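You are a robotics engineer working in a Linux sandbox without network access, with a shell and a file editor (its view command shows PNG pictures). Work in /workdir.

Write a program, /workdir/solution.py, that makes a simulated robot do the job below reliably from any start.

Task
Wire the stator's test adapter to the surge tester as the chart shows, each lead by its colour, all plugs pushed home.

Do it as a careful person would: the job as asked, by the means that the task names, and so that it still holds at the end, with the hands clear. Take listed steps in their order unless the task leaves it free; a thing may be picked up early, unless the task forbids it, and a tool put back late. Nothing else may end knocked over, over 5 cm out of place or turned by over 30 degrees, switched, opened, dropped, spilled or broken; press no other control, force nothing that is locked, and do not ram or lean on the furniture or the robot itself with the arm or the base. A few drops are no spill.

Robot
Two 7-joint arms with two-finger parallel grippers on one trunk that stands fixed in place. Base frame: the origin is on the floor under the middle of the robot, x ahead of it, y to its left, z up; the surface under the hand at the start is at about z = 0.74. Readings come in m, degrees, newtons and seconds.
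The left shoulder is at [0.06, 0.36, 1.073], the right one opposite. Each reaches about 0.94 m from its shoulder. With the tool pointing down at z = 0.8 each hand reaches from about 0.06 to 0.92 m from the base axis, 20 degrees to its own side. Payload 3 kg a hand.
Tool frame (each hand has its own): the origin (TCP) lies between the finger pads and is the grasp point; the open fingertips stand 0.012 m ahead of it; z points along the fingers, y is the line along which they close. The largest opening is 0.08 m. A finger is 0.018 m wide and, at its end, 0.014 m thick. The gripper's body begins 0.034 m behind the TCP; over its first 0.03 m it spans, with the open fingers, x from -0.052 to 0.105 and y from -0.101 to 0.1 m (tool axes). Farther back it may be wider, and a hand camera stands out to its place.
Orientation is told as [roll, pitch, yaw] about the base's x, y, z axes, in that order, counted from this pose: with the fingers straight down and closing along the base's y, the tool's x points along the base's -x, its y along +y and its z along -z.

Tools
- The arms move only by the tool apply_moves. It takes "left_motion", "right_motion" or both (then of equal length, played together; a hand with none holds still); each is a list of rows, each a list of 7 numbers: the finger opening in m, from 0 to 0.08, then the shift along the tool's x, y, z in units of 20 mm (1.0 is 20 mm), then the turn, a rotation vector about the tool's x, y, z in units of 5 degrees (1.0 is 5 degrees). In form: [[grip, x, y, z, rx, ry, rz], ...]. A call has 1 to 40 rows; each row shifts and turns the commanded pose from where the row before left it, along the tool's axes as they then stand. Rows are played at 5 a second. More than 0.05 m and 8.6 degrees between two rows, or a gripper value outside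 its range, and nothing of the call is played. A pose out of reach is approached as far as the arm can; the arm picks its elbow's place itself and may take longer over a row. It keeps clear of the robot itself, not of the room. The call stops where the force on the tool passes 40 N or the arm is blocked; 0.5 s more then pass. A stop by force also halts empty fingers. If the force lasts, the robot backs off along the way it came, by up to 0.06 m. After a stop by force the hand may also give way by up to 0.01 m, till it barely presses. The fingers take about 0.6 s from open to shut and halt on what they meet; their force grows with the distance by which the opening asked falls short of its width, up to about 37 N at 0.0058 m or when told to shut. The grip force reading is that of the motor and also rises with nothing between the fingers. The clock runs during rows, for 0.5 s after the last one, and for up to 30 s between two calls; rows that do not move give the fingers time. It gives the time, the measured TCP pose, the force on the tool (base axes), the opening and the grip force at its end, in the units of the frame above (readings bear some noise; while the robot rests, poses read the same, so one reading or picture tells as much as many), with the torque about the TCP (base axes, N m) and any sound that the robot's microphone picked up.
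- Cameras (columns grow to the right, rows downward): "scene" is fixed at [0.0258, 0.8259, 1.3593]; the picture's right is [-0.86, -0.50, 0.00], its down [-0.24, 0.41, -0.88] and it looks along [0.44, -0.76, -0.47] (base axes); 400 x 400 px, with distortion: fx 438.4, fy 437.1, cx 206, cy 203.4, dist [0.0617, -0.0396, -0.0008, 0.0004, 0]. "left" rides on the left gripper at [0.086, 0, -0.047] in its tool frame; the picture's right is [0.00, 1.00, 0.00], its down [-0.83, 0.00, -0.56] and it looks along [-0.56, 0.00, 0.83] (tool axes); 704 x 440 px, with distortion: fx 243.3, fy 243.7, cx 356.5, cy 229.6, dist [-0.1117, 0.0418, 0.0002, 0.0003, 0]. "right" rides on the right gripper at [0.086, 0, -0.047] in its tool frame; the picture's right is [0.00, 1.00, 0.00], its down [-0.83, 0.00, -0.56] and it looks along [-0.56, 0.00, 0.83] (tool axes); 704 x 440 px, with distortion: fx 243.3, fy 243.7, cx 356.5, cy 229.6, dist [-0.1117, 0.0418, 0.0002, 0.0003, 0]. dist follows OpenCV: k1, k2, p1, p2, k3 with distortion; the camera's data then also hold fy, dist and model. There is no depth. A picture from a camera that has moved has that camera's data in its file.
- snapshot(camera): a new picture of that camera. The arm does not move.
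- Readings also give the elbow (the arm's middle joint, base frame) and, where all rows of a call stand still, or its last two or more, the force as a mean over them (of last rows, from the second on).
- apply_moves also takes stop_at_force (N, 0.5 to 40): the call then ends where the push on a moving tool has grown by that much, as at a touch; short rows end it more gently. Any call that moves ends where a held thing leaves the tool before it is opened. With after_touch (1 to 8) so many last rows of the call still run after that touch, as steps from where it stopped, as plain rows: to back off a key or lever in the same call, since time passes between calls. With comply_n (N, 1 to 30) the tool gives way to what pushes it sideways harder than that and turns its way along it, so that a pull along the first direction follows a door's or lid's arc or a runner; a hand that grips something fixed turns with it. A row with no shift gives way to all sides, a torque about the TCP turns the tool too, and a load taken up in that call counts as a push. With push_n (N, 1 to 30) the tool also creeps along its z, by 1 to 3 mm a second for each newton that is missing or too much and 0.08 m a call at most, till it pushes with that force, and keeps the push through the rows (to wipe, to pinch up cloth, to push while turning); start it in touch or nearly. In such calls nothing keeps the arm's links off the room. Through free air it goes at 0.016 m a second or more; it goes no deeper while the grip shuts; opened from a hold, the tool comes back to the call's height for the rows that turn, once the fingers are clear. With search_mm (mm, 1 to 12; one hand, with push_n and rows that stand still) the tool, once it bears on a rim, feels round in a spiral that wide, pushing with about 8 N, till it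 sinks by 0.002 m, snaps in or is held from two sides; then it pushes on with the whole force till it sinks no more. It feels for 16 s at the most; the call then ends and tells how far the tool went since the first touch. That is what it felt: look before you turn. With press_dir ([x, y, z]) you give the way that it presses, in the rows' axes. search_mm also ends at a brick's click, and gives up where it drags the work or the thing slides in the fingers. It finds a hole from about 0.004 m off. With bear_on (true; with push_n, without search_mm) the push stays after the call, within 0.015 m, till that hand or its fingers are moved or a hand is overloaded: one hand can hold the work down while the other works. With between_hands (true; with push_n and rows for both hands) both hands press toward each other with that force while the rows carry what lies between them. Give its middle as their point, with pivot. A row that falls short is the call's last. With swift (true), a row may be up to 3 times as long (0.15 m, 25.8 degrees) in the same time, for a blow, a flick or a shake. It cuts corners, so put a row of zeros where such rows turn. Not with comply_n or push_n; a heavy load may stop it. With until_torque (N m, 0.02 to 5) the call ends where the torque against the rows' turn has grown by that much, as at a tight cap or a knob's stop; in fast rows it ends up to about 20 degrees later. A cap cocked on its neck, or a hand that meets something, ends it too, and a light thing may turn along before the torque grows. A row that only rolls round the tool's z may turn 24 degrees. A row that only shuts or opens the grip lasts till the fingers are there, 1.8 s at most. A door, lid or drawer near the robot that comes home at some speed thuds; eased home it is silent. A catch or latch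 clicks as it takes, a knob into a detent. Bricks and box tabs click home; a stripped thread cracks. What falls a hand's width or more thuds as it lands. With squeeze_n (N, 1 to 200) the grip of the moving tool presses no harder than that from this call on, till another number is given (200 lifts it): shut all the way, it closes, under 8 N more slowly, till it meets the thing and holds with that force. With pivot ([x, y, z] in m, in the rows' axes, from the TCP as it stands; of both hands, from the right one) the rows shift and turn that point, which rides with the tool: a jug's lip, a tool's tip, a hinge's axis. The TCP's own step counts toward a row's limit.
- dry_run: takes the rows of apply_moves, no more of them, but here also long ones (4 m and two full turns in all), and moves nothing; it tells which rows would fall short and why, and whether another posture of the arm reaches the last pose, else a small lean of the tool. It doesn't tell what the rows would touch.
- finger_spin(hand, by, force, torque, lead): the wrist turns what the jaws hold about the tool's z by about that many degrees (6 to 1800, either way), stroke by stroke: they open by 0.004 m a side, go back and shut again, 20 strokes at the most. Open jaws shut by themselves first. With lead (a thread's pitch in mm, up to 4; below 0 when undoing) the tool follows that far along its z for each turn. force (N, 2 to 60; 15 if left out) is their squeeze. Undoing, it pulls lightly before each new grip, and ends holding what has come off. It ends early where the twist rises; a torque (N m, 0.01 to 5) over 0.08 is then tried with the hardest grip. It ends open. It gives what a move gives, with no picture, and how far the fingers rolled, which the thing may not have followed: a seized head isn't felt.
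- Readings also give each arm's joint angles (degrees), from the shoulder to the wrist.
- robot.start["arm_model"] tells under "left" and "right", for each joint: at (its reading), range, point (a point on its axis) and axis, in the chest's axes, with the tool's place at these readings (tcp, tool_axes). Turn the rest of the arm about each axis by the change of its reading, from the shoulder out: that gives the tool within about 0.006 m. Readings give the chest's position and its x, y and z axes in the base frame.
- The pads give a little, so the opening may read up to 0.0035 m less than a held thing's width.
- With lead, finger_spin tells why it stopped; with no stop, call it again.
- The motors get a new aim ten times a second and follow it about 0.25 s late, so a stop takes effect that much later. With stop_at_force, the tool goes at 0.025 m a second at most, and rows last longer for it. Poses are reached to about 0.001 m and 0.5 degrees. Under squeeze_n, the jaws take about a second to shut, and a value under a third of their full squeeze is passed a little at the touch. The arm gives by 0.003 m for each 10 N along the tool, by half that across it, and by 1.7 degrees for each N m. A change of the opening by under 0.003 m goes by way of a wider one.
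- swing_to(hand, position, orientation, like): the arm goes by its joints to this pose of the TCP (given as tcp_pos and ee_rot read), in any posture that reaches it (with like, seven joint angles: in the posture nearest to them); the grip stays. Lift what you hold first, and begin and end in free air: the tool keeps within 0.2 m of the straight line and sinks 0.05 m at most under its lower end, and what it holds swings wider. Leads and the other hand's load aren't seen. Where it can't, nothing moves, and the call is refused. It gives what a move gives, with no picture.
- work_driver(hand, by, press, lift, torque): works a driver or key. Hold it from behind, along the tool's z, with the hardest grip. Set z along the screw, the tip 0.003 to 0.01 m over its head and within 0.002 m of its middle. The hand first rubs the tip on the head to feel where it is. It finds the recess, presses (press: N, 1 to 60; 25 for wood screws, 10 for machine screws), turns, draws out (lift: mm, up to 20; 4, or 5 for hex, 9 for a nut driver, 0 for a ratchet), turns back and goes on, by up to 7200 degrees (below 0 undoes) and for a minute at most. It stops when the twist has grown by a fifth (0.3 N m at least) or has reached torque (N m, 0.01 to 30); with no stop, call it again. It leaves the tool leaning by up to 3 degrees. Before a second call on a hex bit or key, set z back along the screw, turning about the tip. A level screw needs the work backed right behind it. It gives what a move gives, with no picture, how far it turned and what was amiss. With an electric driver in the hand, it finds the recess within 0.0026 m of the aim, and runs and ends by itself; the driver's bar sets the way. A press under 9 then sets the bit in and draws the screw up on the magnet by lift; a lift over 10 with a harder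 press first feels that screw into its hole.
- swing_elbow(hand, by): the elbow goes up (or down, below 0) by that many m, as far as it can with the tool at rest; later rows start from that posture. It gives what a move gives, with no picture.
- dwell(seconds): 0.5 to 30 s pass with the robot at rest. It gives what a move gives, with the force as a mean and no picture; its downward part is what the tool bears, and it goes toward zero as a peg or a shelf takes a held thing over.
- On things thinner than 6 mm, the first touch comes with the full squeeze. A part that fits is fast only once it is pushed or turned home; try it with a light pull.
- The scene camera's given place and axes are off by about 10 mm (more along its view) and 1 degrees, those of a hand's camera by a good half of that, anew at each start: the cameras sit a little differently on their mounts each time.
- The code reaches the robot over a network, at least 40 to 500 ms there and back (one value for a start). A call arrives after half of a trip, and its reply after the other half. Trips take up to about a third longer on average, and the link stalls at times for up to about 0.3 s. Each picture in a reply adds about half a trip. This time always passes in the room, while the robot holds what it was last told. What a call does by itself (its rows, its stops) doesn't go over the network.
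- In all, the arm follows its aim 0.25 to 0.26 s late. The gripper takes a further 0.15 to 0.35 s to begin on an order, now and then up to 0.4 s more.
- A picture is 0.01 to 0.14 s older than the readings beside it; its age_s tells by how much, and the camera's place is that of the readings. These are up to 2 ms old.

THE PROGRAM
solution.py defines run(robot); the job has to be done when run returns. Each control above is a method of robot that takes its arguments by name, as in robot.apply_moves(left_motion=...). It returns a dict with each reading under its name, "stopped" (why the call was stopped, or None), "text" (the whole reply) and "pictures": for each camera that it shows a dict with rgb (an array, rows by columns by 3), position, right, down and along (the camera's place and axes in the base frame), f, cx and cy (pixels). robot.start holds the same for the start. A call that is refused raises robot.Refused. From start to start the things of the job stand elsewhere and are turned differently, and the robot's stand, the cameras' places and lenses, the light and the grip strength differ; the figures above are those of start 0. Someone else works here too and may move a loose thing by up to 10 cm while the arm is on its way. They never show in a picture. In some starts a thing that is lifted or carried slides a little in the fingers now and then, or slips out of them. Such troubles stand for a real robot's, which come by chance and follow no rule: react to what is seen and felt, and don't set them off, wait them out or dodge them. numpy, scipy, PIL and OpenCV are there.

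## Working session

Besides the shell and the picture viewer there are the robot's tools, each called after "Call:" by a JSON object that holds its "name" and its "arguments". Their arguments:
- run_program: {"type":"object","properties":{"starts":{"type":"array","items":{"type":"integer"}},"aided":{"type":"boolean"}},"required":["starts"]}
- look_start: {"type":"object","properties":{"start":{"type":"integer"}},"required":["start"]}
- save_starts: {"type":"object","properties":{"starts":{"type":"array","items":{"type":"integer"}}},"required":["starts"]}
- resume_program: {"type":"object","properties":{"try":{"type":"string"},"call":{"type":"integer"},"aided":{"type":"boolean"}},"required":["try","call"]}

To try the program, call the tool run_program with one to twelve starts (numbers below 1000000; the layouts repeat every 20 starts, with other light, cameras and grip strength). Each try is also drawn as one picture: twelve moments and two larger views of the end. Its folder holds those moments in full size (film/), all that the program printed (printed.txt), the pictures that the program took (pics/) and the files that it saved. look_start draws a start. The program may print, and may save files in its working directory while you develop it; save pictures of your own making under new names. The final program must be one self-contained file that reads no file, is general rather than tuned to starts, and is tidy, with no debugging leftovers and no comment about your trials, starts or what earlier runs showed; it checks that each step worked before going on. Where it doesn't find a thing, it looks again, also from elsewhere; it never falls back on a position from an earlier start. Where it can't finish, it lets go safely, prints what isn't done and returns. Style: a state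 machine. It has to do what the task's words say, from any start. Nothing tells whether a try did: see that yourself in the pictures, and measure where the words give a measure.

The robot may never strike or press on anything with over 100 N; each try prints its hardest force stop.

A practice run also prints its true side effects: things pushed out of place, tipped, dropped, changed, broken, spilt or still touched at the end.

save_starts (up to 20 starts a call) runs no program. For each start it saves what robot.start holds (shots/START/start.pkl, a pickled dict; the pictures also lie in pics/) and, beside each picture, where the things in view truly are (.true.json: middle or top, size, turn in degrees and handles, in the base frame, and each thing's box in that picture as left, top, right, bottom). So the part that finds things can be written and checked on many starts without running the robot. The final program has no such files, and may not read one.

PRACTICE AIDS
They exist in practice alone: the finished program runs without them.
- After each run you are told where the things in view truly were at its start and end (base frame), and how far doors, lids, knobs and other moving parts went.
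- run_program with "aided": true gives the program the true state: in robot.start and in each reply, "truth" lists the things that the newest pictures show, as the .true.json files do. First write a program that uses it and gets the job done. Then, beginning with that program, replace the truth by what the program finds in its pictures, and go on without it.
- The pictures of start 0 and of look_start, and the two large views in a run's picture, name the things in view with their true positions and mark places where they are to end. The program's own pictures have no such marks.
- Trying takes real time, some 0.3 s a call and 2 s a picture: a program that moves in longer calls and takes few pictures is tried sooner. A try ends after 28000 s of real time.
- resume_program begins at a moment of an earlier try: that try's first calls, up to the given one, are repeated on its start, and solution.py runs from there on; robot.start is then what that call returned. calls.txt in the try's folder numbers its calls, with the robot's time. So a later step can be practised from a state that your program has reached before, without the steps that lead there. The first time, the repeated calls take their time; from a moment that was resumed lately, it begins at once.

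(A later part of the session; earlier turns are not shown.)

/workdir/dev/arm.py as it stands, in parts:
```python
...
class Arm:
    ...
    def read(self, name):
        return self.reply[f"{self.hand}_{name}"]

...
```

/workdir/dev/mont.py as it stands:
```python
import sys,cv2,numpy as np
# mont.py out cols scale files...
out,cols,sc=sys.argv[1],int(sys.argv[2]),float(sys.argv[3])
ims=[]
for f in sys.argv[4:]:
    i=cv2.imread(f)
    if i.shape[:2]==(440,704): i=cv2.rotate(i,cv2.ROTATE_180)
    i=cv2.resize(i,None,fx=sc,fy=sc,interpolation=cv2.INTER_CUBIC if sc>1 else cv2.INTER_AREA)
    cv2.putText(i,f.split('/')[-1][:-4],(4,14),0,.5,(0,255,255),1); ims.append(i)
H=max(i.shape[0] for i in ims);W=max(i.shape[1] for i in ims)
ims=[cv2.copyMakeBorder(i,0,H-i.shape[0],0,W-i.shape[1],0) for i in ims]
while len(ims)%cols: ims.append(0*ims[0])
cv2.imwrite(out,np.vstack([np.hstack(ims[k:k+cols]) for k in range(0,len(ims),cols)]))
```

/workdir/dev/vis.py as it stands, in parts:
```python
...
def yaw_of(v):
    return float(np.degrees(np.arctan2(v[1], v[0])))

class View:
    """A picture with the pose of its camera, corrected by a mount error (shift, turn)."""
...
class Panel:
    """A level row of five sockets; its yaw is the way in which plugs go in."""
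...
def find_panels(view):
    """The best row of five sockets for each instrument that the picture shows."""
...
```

Call:
{"name": "run_program", "arguments": {"starts": [1,10]}}

```text
start 1: the program ran to its end; ended at 79 s after 41 calls; force stops 0; side effects: none; picture: runs/006_start1/film.png
truly, at the start (base frame, m): red test lead middle [0.62, -0.121, 0.743]; red plug middle [0.623, 0.183, 0.746], turned 101.0 degrees; red plug middle [0.661, -0.42, 0.746], turned 151.0 degrees; yellow test lead middle [0.537, 0.011, 0.743]; yellow plug middle [0.531, 0.314, 0.746], turned 119.0 degrees; yellow plug middle [0.575, -0.289, 0.746], turned 88.0 degrees; blue test lead middle [0.547, -0.098, 0.743]; blue plug middle [0.544, 0.204, 0.746], turned -43.0 degrees; blue plug middle [0.545, -0.4, 0.746], turned -143.0 degrees; green test lead middle [0.473, -0.009, 0.742]; green plug middle [0.498, 0.347, 0.746], turned -133.0 degrees; green plug middle [0.443, -0.365, 0.746], turned -160.0 degrees; wiring chart middle [0.786, 0.416, 0.873], turned -93.0 degrees
truly, at the end (base frame, m): red test lead middle [0.62, -0.121, 0.743]; red plug middle [0.623, 0.183, 0.746], turned 101.0 degrees; red plug middle [0.661, -0.42, 0.746], turned 151.0 degrees; yellow test lead middle [0.537, 0.011, 0.743]; yellow plug middle [0.531, 0.314, 0.746], turned 119.0 degrees; yellow plug middle [0.575, -0.289, 0.746], turned 88.0 degrees; blue test lead middle [0.547, -0.098, 0.743]; blue plug middle [0.544, 0.204, 0.746], turned -43.0 degrees; blue plug middle [0.545, -0.4, 0.746], turned -143.0 degrees; green test lead middle [0.473, -0.009, 0.742]; green plug middle [0.498, 0.347, 0.746], turned -133.0 degrees; green plug middle [0.443, -0.365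, 0.746], turned -160.0 degrees

start 10: the program ran to its end; ended at 70 s after 40 calls; force stops 0; side effects: none; picture: runs/006_start10/film.png
truly, at the start (base frame, m): red test lead middle [0.642, -0.148, 0.743]; red plug middle [0.673, 0.149, 0.746], turned 178.0 degrees; red plug middle [0.611, -0.446, 0.746], turned -86.0 degrees; yellow test lead middle [0.606, -0.005, 0.743]; yellow plug middle [0.571, 0.291, 0.746], turned -66.0 degrees; yellow plug middle [0.631, -0.3, 0.747], turned -91.0 degrees; blue test lead middle [0.505, -0.198, 0.743]; blue plug middle [0.433, 0.096, 0.746], turned -49.0 degrees; blue plug middle [0.547, -0.498, 0.746], turned 111.0 degrees; green test lead middle [0.483, -0.137, 0.742]; green plug middle [0.465, 0.218, 0.746], turned -111.0 degrees; green plug middle [0.502, -0.491, 0.746], turned 171.0 degrees
truly, at the end (base frame, m): red test lead middle [0.642, -0.148, 0.743]; red plug middle [0.673, 0.149, 0.746], turned 178.0 degrees; red plug middle [0.611, -0.446, 0.746], turned -86.0 degrees; yellow test lead middle [0.606, -0.005, 0.743]; yellow plug middle [0.571, 0.291, 0.746], turned -66.0 degrees; yellow plug middle [0.631, -0.3, 0.747], turned -91.0 degrees; blue test lead middle [0.505, -0.198, 0.743]; blue plug middle [0.433, 0.096, 0.746], turned -49.0 degrees; blue plug middle [0.547, -0.498, 0.746], turned 111.0 degrees; green test lead middle [0.483, -0.137, 0.742]; green plug middle [0.465, 0.218, 0.746], turned -111.0 degrees; green plug middle [0.502, -0.491, 0.746], turned 171.0 degrees
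```

```bash
cd /workdir; d=$(ls -d runs/* | tail -1); grep . $d/printed.txt | cut -c1-260; python3 dev/mont.py v.png 2 1 $d/{l_over,r_over,chart0,chart1}.png
```

```text
park r 3.1 [0.4196, -0.5801, 1.1193] [0.3, 0.1, -19.9] err [-0.4 -0.1 -0.7] F [-0.1, -0.5, 0.5] gap 0.0801 [-12, -25, -17, 136, -8, 68, -5]  
 l 5.9 [0.4305, 0.0999, 0.9503] [-0.1, -10.0, 0.2] err [ 0.5 -0.1  0.3] F [0.7, 0.2, 0.5] gap 0.0802 [19, -8, 18, 151, -7, 30, 42]  
{'tester': (array([0.6788, 0.0609, 0.793 ]), 0.0), 'adapter': (array([ 0.6773, -0.2696,  0.7928]), -0.6)}
True
 l 8.8 [0.508, 0.3117, 0.983] [-0.1, -24.9, 9.9] err [-0.8  0.8 -0. ] F [-0.2, -0.3, 0.2] gap 0.0802 [0, -16, 5, 159, -21, 13, 34]  
True
 l 12.3 [0.5091, 0.4611, 0.9634] [-0.2, -25.2, -14.9] err [0.3 0.2 0.4] F [0.4, 0.7, 0.5] gap 0.0802 [57, -40, -82, 152, -61, 26, 10]  
False l 21.5 [0.5476, 0.4698, 1.2395] [0.1, -0.2, 12.4] err [-0.1  0.1 -0.5] F [0.7, -0.5, 1.0] gap 0.0802 [-8, -11, -4, 106, -1, 85, 0]  
True l 26.8 [0.5782, -0.002, 0.9106] [0.1, -8.1, 31.7] err [-0.3 -0.3 -0. ] F [-0.2, -0.8, 0.1] gap 0.0802 [17, 26, 20, 110, -23, 44, 84]  
True l 30.2 [0.5668, 0.0607, 0.8429] [-0.1, -32.0, 0.0] err [-0.1 -0.2 -0.1] F [-0.6, 0.4, -0.5] gap 0.0802 [64, 31, -38, 128, -60, -1, 95]  
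refused it found no way there; nothing moved
True l 33.4 [0.5549, 0.0775, 0.9514] [19.8, 0.0, -0.1] err [0.1 0.3 0.1] F [0.4, -1.7, 0.1] gap 0.0802 [69, 22, -38, 112, -4, 61, 34]  
True l 36.9 [0.5574, -0.244, 0.9259] [-20.1, -5.0, -20.0] err [-1.2 -0.3 -0.1] F [0.4, 0.4, -0.8] gap 0.0802 [55, 45, -10, 77, 30, 48, 10]  
CAL 20 [ 0.0015  0.0003  0.0072 -0.0035  0.005  -0.0051] 0.04 {'adapter': (array([ 0.6842, -0.2644,  0.7904]), -0.18361265701578072), 'tester': (array([0.6843, 0.0651, 0.7901]), 0.19261678501800114)} [0.385  0.6886 0.4177]
True
 l 41.4 [0.5183, 0.1812, 0.9827] [-0.1, 14.8, -0.1] err [-0.5  0.3 -0.3] F [-0.3, -0.4, -0.5] gap 0.0802 [46, 5, -27, 125, 8, 65, 15]  
park l 45.5 [0.4202, 0.5808, 1.1204] [-0.1, 0.0, 19.8] err [0.2 0.8 0.4] F [0.5, -0.6, 0.3] gap 0.0802 [22, -35, -45, 135, -25, 74, 10]  
 r 49.5 [0.4295, -0.1505, 0.9503] [-0.2, -9.9, 0.2] err [-0.5 -0.5  0.3] F [-0.5, -0.1, -0.4] gap 0.0801 [10, -14, 21, 156, -1, 28, 32]  
{}
True r 53.2 [0.5826, 0.1283, 0.9072] [-0.2, -8.1, -31.9] err [-1.4  0.5 -0.6] F [0.2, -0.5, 0.3] gap 0.0801 [28, 41, 21, 86, -26, 56, 91]  
True r 57.0 [0.5844, 0.0031, 0.9078] [-0.2, -8.0, 32.1] err [0.4 0.6 0. ] F [0.0, -0.5, 0.3] gap 0.0801 [0, 29, 36, 113, -28, 38, 21]  
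True r 60.5 [0.5725, 0.065, 0.8402] [-0.1, -31.8, 0.1] err [ 0.2 -0.1  0. ] F [-0.5, -0.7, 0.3] gap 0.0801 [62, 36, -24, 114, -41, 12, 84]  
True r 64.7 [0.5598, -0.2484, 0.9486] [19.9, -0.2, 0.0] err [-0.4 -0.2 -0.1] F [-0.4, -0.4, 0.0] gap 0.0801 [-21, 4, 30, 135, 27, 42, -12]  
True r 67.2 [0.5634, -0.2803, 0.9243] [-20.0, -5.2, -0.1] err [-0.3  0.3  0.7] F [0.5, -0.7, -0.1] gap 0.0801 [-10, 8, 24, 133, -35, 45, 41]  
CAL 22 [ 0.0042  0.0038 -0.008   0.0047 -0.0004 -0.0077] 0.06 {'adapter': (array([ 0.6842, -0.2645,  0.7887]), -0.2103084420531359), 'tester': (array([0.6844, 0.0653, 0.7889]), -0.1917595396768899)} [0.3029 0.5564 0.3333]
True
 r 69.7 [0.5226, -0.3847, 0.9812] [0.0, 14.9, 0.0] err [-1.6 -0.3  0.8] F [-0.4, 0.4, -0.3] gap 0.0801 [-21, 0, 18, 130, -1, 65, -2]  
```

View /workdir/v.png

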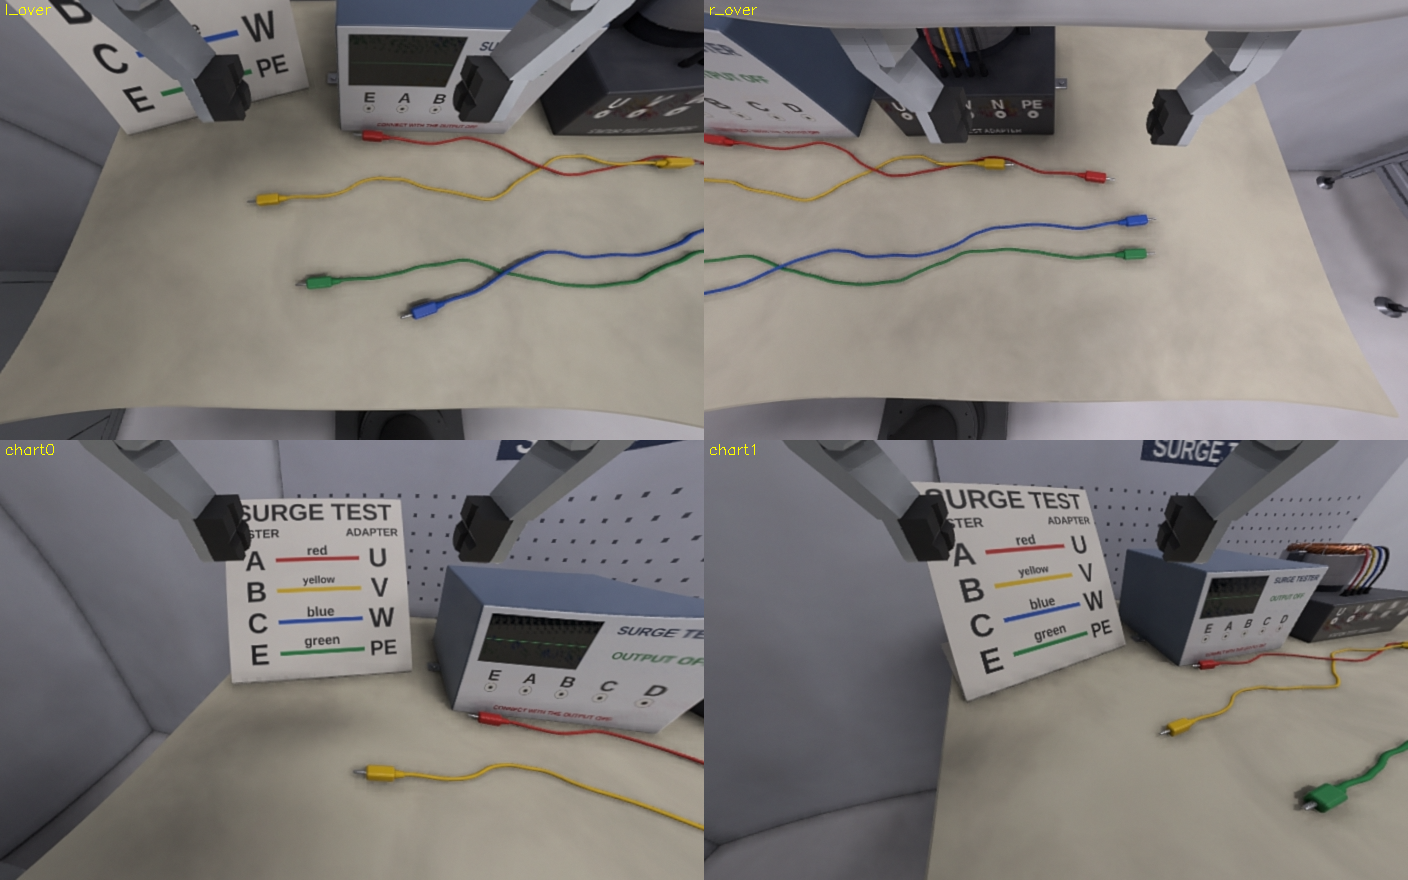

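Call:
{"name": "run_program", "arguments": {"starts": [0,2,3,4,5,6,7,8,9]}}

```text
start 0: the program ran to its end; ended at 75 s after 43 calls; force stops 0; side effects: none; picture: runs/007_start0/film.png
truly, at the start (base frame, m): red test lead middle [0.443, -0.015, 0.742]; red plug middle [0.412, 0.285, 0.746], turned 58.0 degrees; red plug middle [0.496, -0.313, 0.746], turned 99.0 degrees; yellow test lead middle [0.487, -0.087, 0.743]; yellow plug middle [0.423, 0.208, 0.746], turned 157.0 degrees; yellow plug middle [0.547, -0.384, 0.746], turned -103.0 degrees; blue test lead middle [0.347, -0.075, 0.743]; blue plug middle [0.326, 0.226, 0.746], turned -36.0 degrees; blue plug middle [0.362, -0.376, 0.746], turned -139.0 degrees; green test lead middle [0.433, -0.217, 0.742]; green plug middle [0.375, 0.135, 0.746], turned -116.0 degrees; green plug middle [0.485, -0.57, 0.746], turned -146.0 degrees; wiring chart middle [0.617, 0.377, 0.873], turned -87.0 degrees
truly, at the end (base frame, m): red test lead middle [0.443, -0.015, 0.742]; red plug middle [0.412, 0.285, 0.746], turned 58.0 degrees; red plug middle [0.496, -0.313, 0.746], turned 99.0 degrees; yellow test lead middle [0.487, -0.087, 0.743]; yellow plug middle [0.423, 0.208, 0.746], turned 157.0 degrees; yellow plug middle [0.547, -0.384, 0.746], turned -103.0 degrees; blue test lead middle [0.347, -0.075, 0.743]; blue plug middle [0.326, 0.226, 0.746], turned -36.0 degrees; blue plug middle [0.362, -0.376, 0.746], turned -139.0 degrees; green test lead middle [0.433, -0.217, 0.742]; green plug middle [0.375, 0.135, 0.746], turned -116.0 degrees; green plug middle [0.485, -0.57, 0.746], turned -146.0 degrees; wiring chart middle [0.617, 0.377, 0.873], turned -87.0 degrees

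start 2: the program ran to its end; ended at 62 s after 38 calls; force stops 0; side effects: none; picture: runs/007_start2/film.png
truly, at the start (base frame, m): red test lead middle [0.561, -0.131, 0.743]; red plug middle [0.557, 0.171, 0.746], turned 3.0 degrees; red plug middle [0.559, -0.433, 0.746], turned 0.0 degrees; yellow test lead middle [0.608, -0.306, 0.743]; yellow plug middle [0.544, -0.011, 0.747], turned -77.0 degrees; yellow plug middle [0.666, -0.603, 0.746], turned 172.0 degrees; blue test lead middle [0.507, -0.264, 0.743]; blue plug middle [0.467, 0.035, 0.746], turned -32.0 degrees; blue plug middle [0.543, -0.564, 0.746], turned -136.0 degrees; green test lead middle [0.423, -0.3, 0.742]; green plug middle [0.376, 0.054, 0.746], turned -122.0 degrees; green plug middle [0.464, -0.655, 0.746], turned -149.0 degrees
truly, at the end (base frame, m): red test lead middle [0.561, -0.131, 0.743]; red plug middle [0.557, 0.171, 0.746], turned 3.0 degrees; red plug middle [0.559, -0.433, 0.746], turned 0.0 degrees; yellow test lead middle [0.608, -0.306, 0.743]; yellow plug middle [0.544, -0.011, 0.747], turned -77.0 degrees; yellow plug middle [0.666, -0.603, 0.746], turned 172.0 degrees; blue test lead middle [0.507, -0.264, 0.743]; blue plug middle [0.467, 0.035, 0.746], turned -32.0 degrees; blue plug middle [0.543, -0.564, 0.746], turned -136.0 degrees; green test lead middle [0.423, -0.3, 0.742]; green plug middle [0.376, 0.054, 0.746], turned -122.0 degrees; green plug middle [0.464, -0.655, 0.746], turned -149.0 degrees

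start 3: the program ran to its end; ended at 73 s after 41 calls; force stops 0; side effects: none; picture: runs/007_start3/film.png
truly, at the start (base frame, m): red test lead middle [0.58, -0.095, 0.743]; red plug middle [0.542, 0.205, 0.746], turned -160.0 degrees; red plug middle [0.613, -0.395, 0.746], turned -116.0 degrees; yellow test lead middle [0.512, -0.086, 0.743]; yellow plug middle [0.423, 0.189, 0.746], turned -124.0 degrees; yellow plug middle [0.562, -0.38, 0.746], turned -105.0 degrees; blue test lead middle [0.397, -0.043, 0.743]; blue plug middle [0.398, 0.259, 0.746], turned -17.0 degrees; blue plug middle [0.391, -0.345, 0.746], turned -166.0 degrees; green test lead middle [0.481, -0.045, 0.743]; green plug middle [0.437, 0.309, 0.746], turned 34.0 degrees; green plug middle [0.508, -0.401, 0.746], turned 146.0 degrees; wiring chart middle [0.694, 0.42, 0.873], turned -73.0 degrees
truly, at the end (base frame, m): red test lead middle [0.58, -0.095, 0.743]; red plug middle [0.542, 0.205, 0.746], turned -160.0 degrees; red plug middle [0.613, -0.395, 0.746], turned -116.0 degrees; yellow test lead middle [0.512, -0.086, 0.743]; yellow plug middle [0.423, 0.189, 0.746], turned -124.0 degrees; yellow plug middle [0.562, -0.38, 0.746], turned -105.0 degrees; blue test lead middle [0.397, -0.043, 0.743]; blue plug middle [0.398, 0.259, 0.746], turned -17.0 degrees; blue plug middle [0.391, -0.345, 0.746], turned -166.0 degrees; green test lead middle [0.481, -0.045, 0.743]; green plug middle [0.437, 0.309, 0.746], turned 34.0 degrees; green plug middle [0.508, -0.401, 0.746], turned 146.0 degrees; wiring chart middle [0.694, 0.42, 0.873], turned -73.0 degrees

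start 4: the program ran to its end; ended at 88 s after 48 calls; force stops 0; side effects: none; picture: runs/007_start4/film.png
truly, at the start (base frame, m): red test lead middle [0.501, -0.252, 0.743]; red plug middle [0.471, 0.047, 0.746], turned -32.0 degrees; red plug middle [0.524, -0.551, 0.746], turned -13.0 degrees; yellow test lead middle [0.509, -0.304, 0.743]; yellow plug middle [0.526, -0.003, 0.746], turned 135.0 degrees; yellow plug middle [0.487, -0.605, 0.746], turned -147.0 degrees; blue test lead middle [0.425, -0.228, 0.743]; blue plug middle [0.371, 0.071, 0.746], turned 171.0 degrees; blue plug middle [0.479, -0.525, 0.746], turned 171.0 degrees; green test lead middle [0.412, -0.229, 0.742]; green plug middle [0.439, 0.124, 0.746], turned -79.0 degrees; green plug middle [0.375, -0.583, 0.746], turned -139.0 degrees
truly, at the end (base frame, m): red test lead middle [0.501, -0.252, 0.743]; red plug middle [0.471, 0.047, 0.746], turned -32.0 degrees; red plug middle [0.524, -0.551, 0.746], turned -13.0 degrees; yellow test lead middle [0.509, -0.304, 0.743]; yellow plug middle [0.526, -0.003, 0.746], turned 135.0 degrees; yellow plug middle [0.487, -0.605, 0.746], turned -147.0 degrees; blue test lead middle [0.425, -0.228, 0.743]; blue plug middle [0.371, 0.071, 0.746], turned 171.0 degrees; blue plug middle [0.479, -0.525, 0.746], turned 171.0 degrees; green test lead middle [0.412, -0.229, 0.742]; green plug middle [0.439, 0.124, 0.746], turned -79.0 degrees; green plug middle [0.375, -0.583, 0.746], turned -139.0 degrees

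start 5: the program ran to its end; ended at 69 s after 42 calls; force stops 0; side effects: none; picture: runs/007_start5/film.png
truly, at the start (base frame, m): red test lead middle [0.539, -0.135, 0.743]; red plug middle [0.551, 0.165, 0.746], turned 116.0 degrees; red plug middle [0.515, -0.438, 0.746], turned 59.0 degrees; yellow test lead middle [0.511, 0.028, 0.743]; yellow plug middle [0.471, 0.327, 0.746], turned -154.0 degrees; yellow plug middle [0.545, -0.272, 0.746], turned -109.0 degrees; blue test lead middle [0.404, 0.025, 0.743]; blue plug middle [0.403, 0.327, 0.746], turned -40.0 degrees; blue plug middle [0.399, -0.276, 0.746], turned -143.0 degrees; green test lead middle [0.318, -0.075, 0.742]; green plug middle [0.365, 0.279, 0.746], turned -137.0 degrees; green plug middle [0.267, -0.429, 0.746], turned -164.0 degrees; wiring chart middle [0.711, 0.411, 0.873], turned -82.0 degrees
truly, at the end (base frame, m): red test lead middle [0.539, -0.135, 0.743]; red plug middle [0.551, 0.165, 0.746], turned 116.0 degrees; red plug middle [0.515, -0.438, 0.746], turned 59.0 degrees; yellow test lead middle [0.511, 0.028, 0.743]; yellow plug middle [0.471, 0.327, 0.746], turned -154.0 degrees; yellow plug middle [0.545, -0.272, 0.746], turned -109.0 degrees; blue test lead middle [0.404, 0.025, 0.743]; blue plug middle [0.403, 0.327, 0.746], turned -40.0 degrees; blue plug middle [0.399, -0.276, 0.746], turned -143.0 degrees; green test lead middle [0.318, -0.075, 0.742]; green plug middle [0.365, 0.279, 0.746], turned -137.0 degrees; green plug middle [0.267, -0.429, 0.746], turned -164.0 degrees; wiring chart middle [0.711, 0.411, 0.873], turned -82.0 degrees

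start 6: the program ran to its end; ended at 75 s after 42 calls; force stops 0; side effects: none; picture: runs/007_start6/film.png
truly, at the start (base frame, m): red test lead middle [0.477, 0.0, 0.743]; red plug middle [0.469, 0.302, 0.746], turned -165.0 degrees; red plug middle [0.479, -0.302, 0.746], turned -122.0 degrees; yellow test lead middle [0.337, 0.034, 0.743]; yellow plug middle [0.38, 0.324, 0.746], turned -169.0 degrees; yellow plug middle [0.279, -0.245, 0.746], turned -103.0 degrees; blue test lead middle [0.439, -0.095, 0.743]; blue plug middle [0.431, 0.207, 0.746], turned -38.0 degrees; blue plug middle [0.443, -0.397, 0.746], turned -142.0 degrees; green test lead middle [0.309, -0.149, 0.743]; green plug middle [0.3, 0.203, 0.746], turned -113.0 degrees; green plug middle [0.324, -0.501, 0.746], turned -142.0 degrees; wiring chart middle [0.627, 0.386, 0.873], turned -78.0 degrees
truly, at the end (base frame, m): red test lead middle [0.477, 0.0, 0.743]; red plug middle [0.469, 0.302, 0.746], turned -165.0 degrees; red plug middle [0.479, -0.302, 0.746], turned -122.0 degrees; yellow test lead middle [0.337, 0.034, 0.743]; yellow plug middle [0.38, 0.324, 0.746], turned -169.0 degrees; yellow plug middle [0.279, -0.245, 0.746], turned -103.0 degrees; blue test lead middle [0.439, -0.095, 0.743]; blue plug middle [0.431, 0.207, 0.746], turned -38.0 degrees; blue plug middle [0.443, -0.397, 0.746], turned -142.0 degrees; green test lead middle [0.309, -0.149, 0.743]; green plug middle [0.3, 0.203, 0.746], turned -113.0 degrees; green plug middle [0.324, -0.501, 0.746], turned -142.0 degrees; wiring chart middle [0.627, 0.386, 0.873], turned -78.0 degrees

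start 7: the program ran to its end; ended at 65 s after 39 calls; force stops 0; side effects: none; picture: runs/007_start7/film.png
truly, at the start (base frame, m): red test lead middle [0.499, -0.063, 0.743]; red plug middle [0.467, 0.237, 0.746], turned -147.0 degrees; red plug middle [0.527, -0.364, 0.746], turned -108.0 degrees; yellow test lead middle [0.444, -0.155, 0.744]; yellow plug middle [0.441, 0.146, 0.746], turned -1.0 degrees; yellow plug middle [0.462, -0.455, 0.746], turned -157.0 degrees; blue test lead middle [0.471, -0.219, 0.743]; blue plug middle [0.405, 0.072, 0.746], turned -41.0 degrees; blue plug middle [0.538, -0.511, 0.746], turned 16.0 degrees; green test lead middle [0.363, -0.186, 0.742]; green plug middle [0.373, 0.171, 0.746], turned -131.0 degrees; green plug middle [0.348, -0.543, 0.746], turned -158.0 degrees; wiring chart middle [0.732, 0.339, 0.873], turned -83.0 degrees
truly, at the end (base frame, m): red test lead middle [0.499, -0.063, 0.743]; red plug middle [0.467, 0.237, 0.746], turned -147.0 degrees; red plug middle [0.527, -0.364, 0.746], turned -108.0 degrees; yellow test lead middle [0.444, -0.155, 0.744]; yellow plug middle [0.441, 0.146, 0.746], turned -1.0 degrees; yellow plug middle [0.462, -0.455, 0.746], turned -157.0 degrees; blue test lead middle [0.471, -0.219, 0.743]; blue plug middle [0.405, 0.072, 0.746], turned -41.0 degrees; blue plug middle [0.538, -0.511, 0.746], turned 16.0 degrees; green test lead middle [0.363, -0.186, 0.742]; green plug middle [0.373, 0.171, 0.746], turned -131.0 degrees; green plug middle [0.348, -0.543, 0.746], turned -158.0 degrees

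start 8: the program ran to its end; ended at 67 s after 39 calls; force stops 0; side effects: none; picture: runs/007_start8/film.png
truly, at the start (base frame, m): red test lead middle [0.576, -0.063, 0.743]; red plug middle [0.581, 0.239, 0.746], turned -168.0 degrees; red plug middle [0.566, -0.365, 0.746], turned -125.0 degrees; yellow test lead middle [0.447, -0.039, 0.743]; yellow plug middle [0.449, 0.263, 0.746], turned -162.0 degrees; yellow plug middle [0.44, -0.341, 0.746], turned -116.0 degrees; blue test lead middle [0.491, -0.213, 0.743]; blue plug middle [0.494, 0.089, 0.746], turned -40.0 degrees; blue plug middle [0.483, -0.515, 0.746], turned -144.0 degrees; green test lead middle [0.354, -0.166, 0.742]; green plug middle [0.352, 0.191, 0.746], turned -129.0 degrees; green plug middle [0.351, -0.523, 0.746], turned -156.0 degrees
truly, at the end (base frame, m): red test lead middle [0.576, -0.063, 0.743]; red plug middle [0.581, 0.239, 0.746], turned -168.0 degrees; red plug middle [0.566, -0.365, 0.746], turned -125.0 degrees; yellow test lead middle [0.447, -0.039, 0.743]; yellow plug middle [0.449, 0.263, 0.746], turned -162.0 degrees; yellow plug middle [0.44, -0.341, 0.746], turned -116.0 degrees; blue test lead middle [0.491, -0.213, 0.743]; blue plug middle [0.494, 0.089, 0.746], turned -40.0 degrees; blue plug middle [0.483, -0.515, 0.746], turned -144.0 degrees; green test lead middle [0.354, -0.166, 0.742]; green plug middle [0.352, 0.191, 0.746], turned -129.0 degrees; green plug middle [0.351, -0.523, 0.746], turned -156.0 degrees

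start 9: the program ran to its end; ended at 79 s after 43 calls; force stops 0; side effects: none; picture: runs/007_start9/film.png
truly, at the start (base frame, m): red test lead middle [0.491, -0.12, 0.743]; red plug middle [0.495, 0.182, 0.746], turned -168.0 degrees; red plug middle [0.482, -0.422, 0.746], turned -124.0 degrees; yellow test lead middle [0.43, -0.045, 0.743]; yellow plug middle [0.42, 0.256, 0.746], turned -160.0 degrees; yellow plug middle [0.434, -0.347, 0.746], turned -114.0 degrees; blue test lead middle [0.35, -0.06, 0.743]; blue plug middle [0.348, 0.242, 0.746], turned -47.0 degrees; blue plug middle [0.337, -0.361, 0.746], turned -115.0 degrees; green test lead middle [0.341, -0.158, 0.742]; green plug middle [0.283, 0.192, 0.746], turned -52.0 degrees; green plug middle [0.388, -0.506, 0.746], turned -104.0 degrees; wiring chart middle [0.638, 0.415, 0.873], turned -76.0 degrees
truly, at the end (base frame, m): red test lead middle [0.491, -0.12, 0.743]; red plug middle [0.495, 0.182, 0.746], turned -168.0 degrees; red plug middle [0.482, -0.422, 0.746], turned -124.0 degrees; yellow test lead middle [0.43, -0.045, 0.743]; yellow plug middle [0.42, 0.256, 0.746], turned -160.0 degrees; yellow plug middle [0.434, -0.347, 0.746], turned -114.0 degrees; blue test lead middle [0.35, -0.06, 0.743]; blue plug middle [0.348, 0.242, 0.746], turned -47.0 degrees; blue plug middle [0.337, -0.361, 0.746], turned -115.0 degrees; green test lead middle [0.341, -0.158, 0.742]; green plug middle [0.283, 0.192, 0.746], turned -52.0 degrees; green plug middle [0.388, -0.506, 0.746], turned -104.0 degrees; wiring chart middle [0.638, 0.415, 0.873], turned -76.0 degrees
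```

Call:
{"name": "run_program", "arguments": {"starts": [11,12,13,14,15,16,17,18,19]}}

```text
start 11: the program ran to its end; ended at 71 s after 44 calls; force stops 0; side effects: none; picture: runs/008_start11/film.png
truly, at the start (base frame, m): red test lead middle [0.52, -0.114, 0.743]; red plug middle [0.56, 0.184, 0.746], turned -97.0 degrees; red plug middle [0.459, -0.407, 0.746], turned -130.0 degrees; yellow test lead middle [0.479, -0.049, 0.743]; yellow plug middle [0.389, 0.235, 0.746], turned 0.0 degrees; yellow plug middle [0.519, -0.339, 0.746], turned -16.0 degrees; blue test lead middle [0.367, -0.107, 0.743]; blue plug middle [0.318, 0.19, 0.746], turned 138.0 degrees; blue plug middle [0.419, -0.405, 0.746], turned -91.0 degrees; green test lead middle [0.435, -0.063, 0.743]; green plug middle [0.443, 0.292, 0.746], turned 176.0 degrees; green plug middle [0.382, -0.417, 0.746], turned 175.0 degrees; wiring chart middle [0.673, 0.405, 0.873], turned -66.0 degrees
truly, at the end (base frame, m): red test lead middle [0.52, -0.114, 0.743]; red plug middle [0.56, 0.184, 0.746], turned -97.0 degrees; red plug middle [0.459, -0.407, 0.746], turned -130.0 degrees; yellow test lead middle [0.479, -0.049, 0.743]; yellow plug middle [0.389, 0.235, 0.746], turned 0.0 degrees; yellow plug middle [0.519, -0.339, 0.746], turned -16.0 degrees; blue test lead middle [0.367, -0.107, 0.743]; blue plug middle [0.318, 0.19, 0.746], turned 138.0 degrees; blue plug middle [0.419, -0.405, 0.746], turned -91.0 degrees; green test lead middle [0.435, -0.063, 0.743]; green plug middle [0.443, 0.292, 0.746], turned 176.0 degrees; green plug middle [0.382, -0.417, 0.746], turned 175.0 degrees; wiring chart middle [0.673, 0.405, 0.873], turned -66.0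 degrees

start 12: the program ran to its end; ended at 77 s after 42 calls; force stops 0; side effects: none; picture: runs/008_start12/film.png
truly, at the start (base frame, m): red test lead middle [0.525, -0.127, 0.743]; red plug middle [0.57, 0.172, 0.746], turned -176.0 degrees; red plug middle [0.475, -0.425, 0.746], turned -132.0 degrees; yellow test lead middle [0.426, -0.004, 0.743]; yellow plug middle [0.415, 0.301, 0.746], turned 128.0 degrees; yellow plug middle [0.426, -0.303, 0.746], turned 72.0 degrees; blue test lead middle [0.392, -0.147, 0.743]; blue plug middle [0.43, 0.153, 0.746], turned -54.0 degrees; blue plug middle [0.348, -0.446, 0.746], turned -150.0 degrees; green test lead middle [0.319, -0.084, 0.742]; green plug middle [0.346, 0.272, 0.746], turned -134.0 degrees; green plug middle [0.286, -0.439, 0.746], turned -160.0 degrees; wiring chart middle [0.745, 0.411, 0.873], turned -81.0 degrees
truly, at the end (base frame, m): red test lead middle [0.525, -0.127, 0.743]; red plug middle [0.57, 0.172, 0.746], turned -176.0 degrees; red plug middle [0.475, -0.425, 0.746], turned -132.0 degrees; yellow test lead middle [0.426, -0.004, 0.743]; yellow plug middle [0.415, 0.301, 0.746], turned 128.0 degrees; yellow plug middle [0.426, -0.303, 0.746], turned 72.0 degrees; blue test lead middle [0.392, -0.147, 0.743]; blue plug middle [0.43, 0.153, 0.746], turned -54.0 degrees; blue plug middle [0.348, -0.446, 0.746], turned -150.0 degrees; green test lead middle [0.319, -0.084, 0.742]; green plug middle [0.346, 0.272, 0.746], turned -134.0 degrees; green plug middle [0.286, -0.439, 0.746], turned -160.0 degrees

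start 13: the program ran to its end; ended at 80 s after 42 calls; force stops 0; side effects: none; picture: runs/008_start13/film.png
truly, at the start (base frame, m): red test lead middle [0.502, -0.169, 0.743]; red plug middle [0.511, 0.133, 0.746], turned -169.0 degrees; red plug middle [0.487, -0.47, 0.746], turned -125.0 degrees; yellow test lead middle [0.441, 0.004, 0.743]; yellow plug middle [0.428, 0.306, 0.746], turned -159.0 degrees; yellow plug middle [0.449, -0.298, 0.746], turned -113.0 degrees; blue test lead middle [0.355, -0.083, 0.743]; blue plug middle [0.386, 0.217, 0.747], turned -105.0 degrees; blue plug middle [0.344, -0.386, 0.746], turned -76.0 degrees; green test lead middle [0.387, -0.056, 0.742]; green plug middle [0.348, 0.297, 0.746], turned -93.0 degrees; green plug middle [0.417, -0.411, 0.746], turned -98.0 degrees
truly, at the end (base frame, m): red test lead middle [0.502, -0.169, 0.743]; red plug middle [0.511, 0.133, 0.746], turned -169.0 degrees; red plug middle [0.487, -0.47, 0.746], turned -125.0 degrees; yellow test lead middle [0.441, 0.004, 0.743]; yellow plug middle [0.428, 0.306, 0.746], turned -159.0 degrees; yellow plug middle [0.449, -0.298, 0.746], turned -113.0 degrees; blue test lead middle [0.355, -0.083, 0.743]; blue plug middle [0.386, 0.217, 0.747], turned -105.0 degrees; blue plug middle [0.344, -0.386, 0.746], turned -76.0 degrees; green test lead middle [0.387, -0.056, 0.742]; green plug middle [0.348, 0.297, 0.746], turned -93.0 degrees; green plug middle [0.417, -0.411, 0.746], turned -98.0 degrees; wiring chart middle [0.639, 0.411, 0.873], turned -75.0 degrees

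start 14: the program ran to its end; ended at 69 s after 41 calls; force stops 0; side effects: none; picture: runs/008_start14/film.png
truly, at the start (base frame, m): red test lead middle [0.579, -0.131, 0.743]; red plug middle [0.626, 0.167, 0.746], turned -176.0 degrees; red plug middle [0.527, -0.428, 0.746], turned -133.0 degrees; yellow test lead middle [0.496, 0.008, 0.743]; yellow plug middle [0.495, 0.311, 0.746], turned -162.0 degrees; yellow plug middle [0.491, -0.293, 0.746], turned -115.0 degrees; blue test lead middle [0.449, -0.095, 0.743]; blue plug middle [0.442, 0.207, 0.746], turned -38.0 degrees; blue plug middle [0.451, -0.397, 0.746], turned -142.0 degrees; green test lead middle [0.379, -0.115, 0.742]; green plug middle [0.393, 0.242, 0.746], turned -132.0 degrees; green plug middle [0.36, -0.471, 0.746], turned -158.0 degrees; wiring chart middle [0.724, 0.414, 0.873], turned -82.0 degrees
truly, at the end (base frame, m): red test lead middle [0.579, -0.131, 0.743]; red plug middle [0.626, 0.167, 0.746], turned -176.0 degrees; red plug middle [0.527, -0.428, 0.746], turned -133.0 degrees; yellow test lead middle [0.496, 0.008, 0.743]; yellow plug middle [0.495, 0.311, 0.746], turned -162.0 degrees; yellow plug middle [0.491, -0.293, 0.746], turned -115.0 degrees; blue test lead middle [0.449, -0.095, 0.743]; blue plug middle [0.442, 0.207, 0.746], turned -38.0 degrees; blue plug middle [0.451, -0.397, 0.746], turned -142.0 degrees; green test lead middle [0.379, -0.115, 0.742]; green plug middle [0.393, 0.242, 0.746], turned -132.0 degrees; green plug middle [0.36, -0.471, 0.746], turned -158.0 degrees

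start 15: the program ran to its end; ended at 82 s after 46 calls; force stops 0; side effects: none; picture: runs/008_start15/film.png
truly, at the start (base frame, m): red test lead middle [0.502, -0.003, 0.743]; red plug middle [0.54, 0.296, 0.746], turned -174.0 degrees; red plug middle [0.459, -0.302, 0.746], turned -131.0 degrees; yellow test lead middle [0.551, -0.221, 0.743]; yellow plug middle [0.551, 0.082, 0.746], turned -162.0 degrees; yellow plug middle [0.545, -0.522, 0.746], turned -115.0 degrees; blue test lead middle [0.436, -0.122, 0.743]; blue plug middle [0.448, 0.179, 0.746], turned -42.0 degrees; blue plug middle [0.419, -0.424, 0.746], turned -146.0 degrees; green test lead middle [0.398, -0.082, 0.742]; green plug middle [0.421, 0.275, 0.746], turned -133.0 degrees; green plug middle [0.369, -0.438, 0.746], turned -160.0 degrees
truly, at the end (base frame, m): red test lead middle [0.502, -0.003, 0.743]; red plug middle [0.54, 0.296, 0.746], turned -174.0 degrees; red plug middle [0.459, -0.302, 0.746], turned -131.0 degrees; yellow test lead middle [0.551, -0.221, 0.743]; yellow plug middle [0.551, 0.082, 0.746], turned -162.0 degrees; yellow plug middle [0.545, -0.522, 0.746], turned -115.0 degrees; blue test lead middle [0.436, -0.122, 0.743]; blue plug middle [0.448, 0.179, 0.746], turned -42.0 degrees; blue plug middle [0.419, -0.424, 0.746], turned -146.0 degrees; green test lead middle [0.398, -0.082, 0.742]; green plug middle [0.421, 0.275, 0.746], turned -133.0 degrees; green plug middle [0.369, -0.438, 0.746], turned -160.0 degrees

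start 16: the program ran to its end; ended at 71 s after 41 calls; force stops 0; side effects: none; picture: runs/008_start16/film.png
truly, at the start (base frame, m): red test lead middle [0.54, -0.064, 0.743]; red plug middle [0.572, 0.237, 0.746], turned -173.0 degrees; red plug middle [0.504, -0.364, 0.746], turned -130.0 degrees; yellow test lead middle [0.443, 0.057, 0.743]; yellow plug middle [0.447, 0.359, 0.746], turned -163.0 degrees; yellow plug middle [0.433, -0.244, 0.746], turned -116.0 degrees; blue test lead middle [0.385, -0.076, 0.743]; blue plug middle [0.341, 0.223, 0.746], turned -31.0 degrees; blue plug middle [0.423, -0.376, 0.746], turned -135.0 degrees; green test lead middle [0.289, 0.123, 0.742]; green plug middle [0.274, 0.48, 0.746], turned -127.0 degrees; green plug middle [0.298, -0.234, 0.746], turned -154.0 degrees
truly, at the end (base frame, m): red test lead middle [0.54, -0.064, 0.743]; red plug middle [0.572, 0.237, 0.746], turned -173.0 degrees; red plug middle [0.504, -0.364, 0.746], turned -130.0 degrees; yellow test lead middle [0.443, 0.057, 0.743]; yellow plug middle [0.447, 0.359, 0.746], turned -163.0 degrees; yellow plug middle [0.433, -0.244, 0.746], turned -116.0 degrees; blue test lead middle [0.385, -0.076, 0.743]; blue plug middle [0.341, 0.223, 0.746], turned -31.0 degrees; blue plug middle [0.423, -0.376, 0.746], turned -135.0 degrees; green test lead middle [0.289, 0.123, 0.742]; green plug middle [0.274, 0.48, 0.746], turned -127.0 degrees; green plug middle [0.298, -0.234, 0.746], turned -154.0 degrees; wiring chart middle [0.647, 0.498, 0.873], turned -74.0 degrees

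start 17: the program ran to its end; ended at 64 s after 38 calls; force stops 0; side effects: none; picture: runs/008_start17/film.png
truly, at the start (base frame, m): red test lead middle [0.653, -0.19, 0.743]; red plug middle [0.669, 0.112, 0.746], turned -170.0 degrees; red plug middle [0.631, -0.491, 0.746], turned -127.0 degrees; yellow test lead middle [0.602, -0.267, 0.743]; yellow plug middle [0.62, 0.035, 0.746], turned -165.0 degrees; yellow plug middle [0.579, -0.568, 0.746], turned -119.0 degrees; blue test lead middle [0.478, -0.191, 0.743]; blue plug middle [0.467, 0.098, 0.746], turned -67.0 degrees; blue plug middle [0.483, -0.476, 0.746], turned -37.0 degrees; green test lead middle [0.475, -0.245, 0.744]; green plug middle [0.42, 0.103, 0.746], turned -94.0 degrees; green plug middle [0.533, -0.593, 0.746], turned -170.0 degrees
truly, at the end (base frame, m): red test lead middle [0.653, -0.19, 0.743]; red plug middle [0.669, 0.112, 0.746], turned -170.0 degrees; red plug middle [0.631, -0.491, 0.746], turned -127.0 degrees; yellow test lead middle [0.602, -0.267, 0.743]; yellow plug middle [0.62, 0.035, 0.746], turned -165.0 degrees; yellow plug middle [0.579, -0.568, 0.746], turned -119.0 degrees; blue test lead middle [0.478, -0.191, 0.743]; blue plug middle [0.467, 0.098, 0.746], turned -67.0 degrees; blue plug middle [0.483, -0.476, 0.746], turned -37.0 degrees; green test lead middle [0.475, -0.245, 0.744]; green plug middle [0.42, 0.103, 0.746], turned -94.0 degrees; green plug middle [0.533, -0.593, 0.746], turned -170.0 degrees

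start 18: the program ran to its end; ended at 70 s after 39 calls; force stops 0; side effects: none; picture: runs/008_start18/film.png
truly, at the start (base frame, m): red test lead middle [0.566, -0.118, 0.743]; red plug middle [0.563, 0.184, 0.746], turned 159.0 degrees; red plug middle [0.562, -0.42, 0.746], turned -173.0 degrees; yellow test lead middle [0.494, -0.12, 0.745]; yellow plug middle [0.429, 0.171, 0.747], turned -68.0 degrees; yellow plug middle [0.526, -0.42, 0.746], turned -18.0 degrees; blue test lead middle [0.459, 0.014, 0.743]; blue plug middle [0.488, 0.311, 0.746], turned -170.0 degrees; blue plug middle [0.425, -0.284, 0.746], turned -154.0 degrees; green test lead middle [0.487, 0.028, 0.742]; green plug middle [0.416, 0.376, 0.746], turned -82.0 degrees; green plug middle [0.547, -0.321, 0.746], turned -111.0 degrees; wiring chart middle [0.703, 0.462, 0.873], turned -74.0 degrees
truly, at the end (base frame, m): red test lead middle [0.566, -0.118, 0.743]; red plug middle [0.563, 0.184, 0.746], turned 159.0 degrees; red plug middle [0.562, -0.42, 0.746], turned -173.0 degrees; yellow test lead middle [0.494, -0.12, 0.745]; yellow plug middle [0.429, 0.171, 0.747], turned -68.0 degrees; yellow plug middle [0.526, -0.42, 0.746], turned -18.0 degrees; blue test lead middle [0.459, 0.014, 0.743]; blue plug middle [0.488, 0.311, 0.746], turned -170.0 degrees; blue plug middle [0.425, -0.284, 0.746], turned -154.0 degrees; green test lead middle [0.487, 0.028, 0.742]; green plug middle [0.416, 0.376, 0.746], turned -82.0 degrees; green plug middle [0.547, -0.321, 0.746], turned -111.0 degrees; wiring chart middle [0.703, 0.462, 0.873], turned -74.0 degrees

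start 19: the program ran to its end; ended at 77 s after 45 calls; force stops 0; side effects: none; picture: runs/008_start19/film.png
truly, at the start (base frame, m): red test lead middle [0.559, -0.169, 0.743]; red plug middle [0.536, 0.131, 0.746], turned 131.0 degrees; red plug middle [0.58, -0.471, 0.746], turned 62.0 degrees; yellow test lead middle [0.497, -0.06, 0.743]; yellow plug middle [0.452, 0.238, 0.746], turned -153.0 degrees; yellow plug middle [0.536, -0.36, 0.746], turned -107.0 degrees; blue test lead middle [0.34, -0.164, 0.744]; blue plug middle [0.36, 0.134, 0.746], turned -10.0 degrees; blue plug middle [0.339, -0.463, 0.746], turned 164.0 degrees; green test lead middle [0.359, -0.088, 0.742]; green plug middle [0.416, 0.264, 0.746], turned 78.0 degrees; green plug middle [0.303, -0.438, 0.746], turned -146.0 degrees; wiring chart middle [0.747, 0.394, 0.873], turned -83.0 degrees
truly, at the end (base frame, m): red test lead middle [0.559, -0.169, 0.743]; red plug middle [0.536, 0.131, 0.746], turned 131.0 degrees; red plug middle [0.58, -0.471, 0.746], turned 62.0 degrees; yellow test lead middle [0.497, -0.06, 0.743]; yellow plug middle [0.452, 0.238, 0.746], turned -153.0 degrees; yellow plug middle [0.536, -0.36, 0.746], turned -107.0 degrees; blue test lead middle [0.34, -0.164, 0.744]; blue plug middle [0.36, 0.134, 0.746], turned -10.0 degrees; blue plug middle [0.339, -0.463, 0.746], turned 164.0 degrees; green test lead middle [0.359, -0.088, 0.742]; green plug middle [0.416, 0.264, 0.746], turned 78.0 degrees; green plug middle [0.303, -0.438, 0.746], turned -146.0 degrees
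```

```bash
cd /workdir; mkdir -p data; for i in $(seq 0 19); do ln -sfn ../$(ls -d runs/00[678]_start$i) data/$i; done
cat > dev/common.py <<'EOF'
import pickle,json,time
def load(i):
    L={n:(h,p,r) for n,h,p,r in pickle.load(open(f'data/{i}/log.pkl','rb'))};cal=pickle.load(open(f'data/{i}/cal.pkl','rb'))
    V={n:View(p,cal[h][0]) for n,(h,p,r) in L.items()}
    P={k:Panel(*v) for k,v in {**cal['left'][1],**cal['right'][1]}.items()}
    T={}
    for c in ['scene','left','right']:
        for t in json.load(open(f'shots/{i}/pics/000_{c}.true.json'))['things']: T[(t['name'],tuple(t['centre']))]=t
    plugs=[]
    for t in T.values():
        if 'lead' in t['name']:
            col=t['name'].split()[0]
            for u in T.values():
                if u['name']==col+' plug':
                    c=np.array(u['centre']);e=min(t['corners'],key=lambda e:np.linalg.norm(c-e));plugs.append((col,c,yaw_of(c-e)))
    chart=[t for t in T.values() if 'chart' in t['name']]
    return V,P,plugs,chart,cal,L
np.set_printoptions(suppress=True,precision=4,linewidth=160)
EOF
cat > dev/t9.py <<'EOF'
for f in('vis','arm','common'):exec(open(f'dev/{f}.py').read())
for i in range(20):
    V,P,plugs,chart,cal,L=load(i);txt=open(f'data/{i}/printed.txt').read()
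    l,r=cal['left'][1],cal['right'][1]
    print(i,P['tester'].centre,P['adapter'].centre[1].round(4),'dLR',((l['tester'][0]-r['tester'][0])*1000).round(1),'yaw',round(l['tester'][1],1),round(r['tester'][1],1),'False',txt.count('False'),'ref',txt.count('refused'),'first',[''.join(k[0] for k in find_panels(View(L[n][1]))) for n in('l_first','r_first')],[x.split('] ')[1][:4] for x in txt.split('\n') if x.startswith('CAL')])
V,P,plugs,chart,cal,L=load(0)
EOF
python3 dev/t9.py
```

```text
Traceback (most recent call last):
  File "/workdir/dev/t9.py", line 3, in <module>
    V,P,plugs,chart,cal,L=load(i);txt=open(f'data/{i}/printed.txt').read()
                          ~~~~^^^
  File "<string>", line 4, in load
KeyError: 'left'
```

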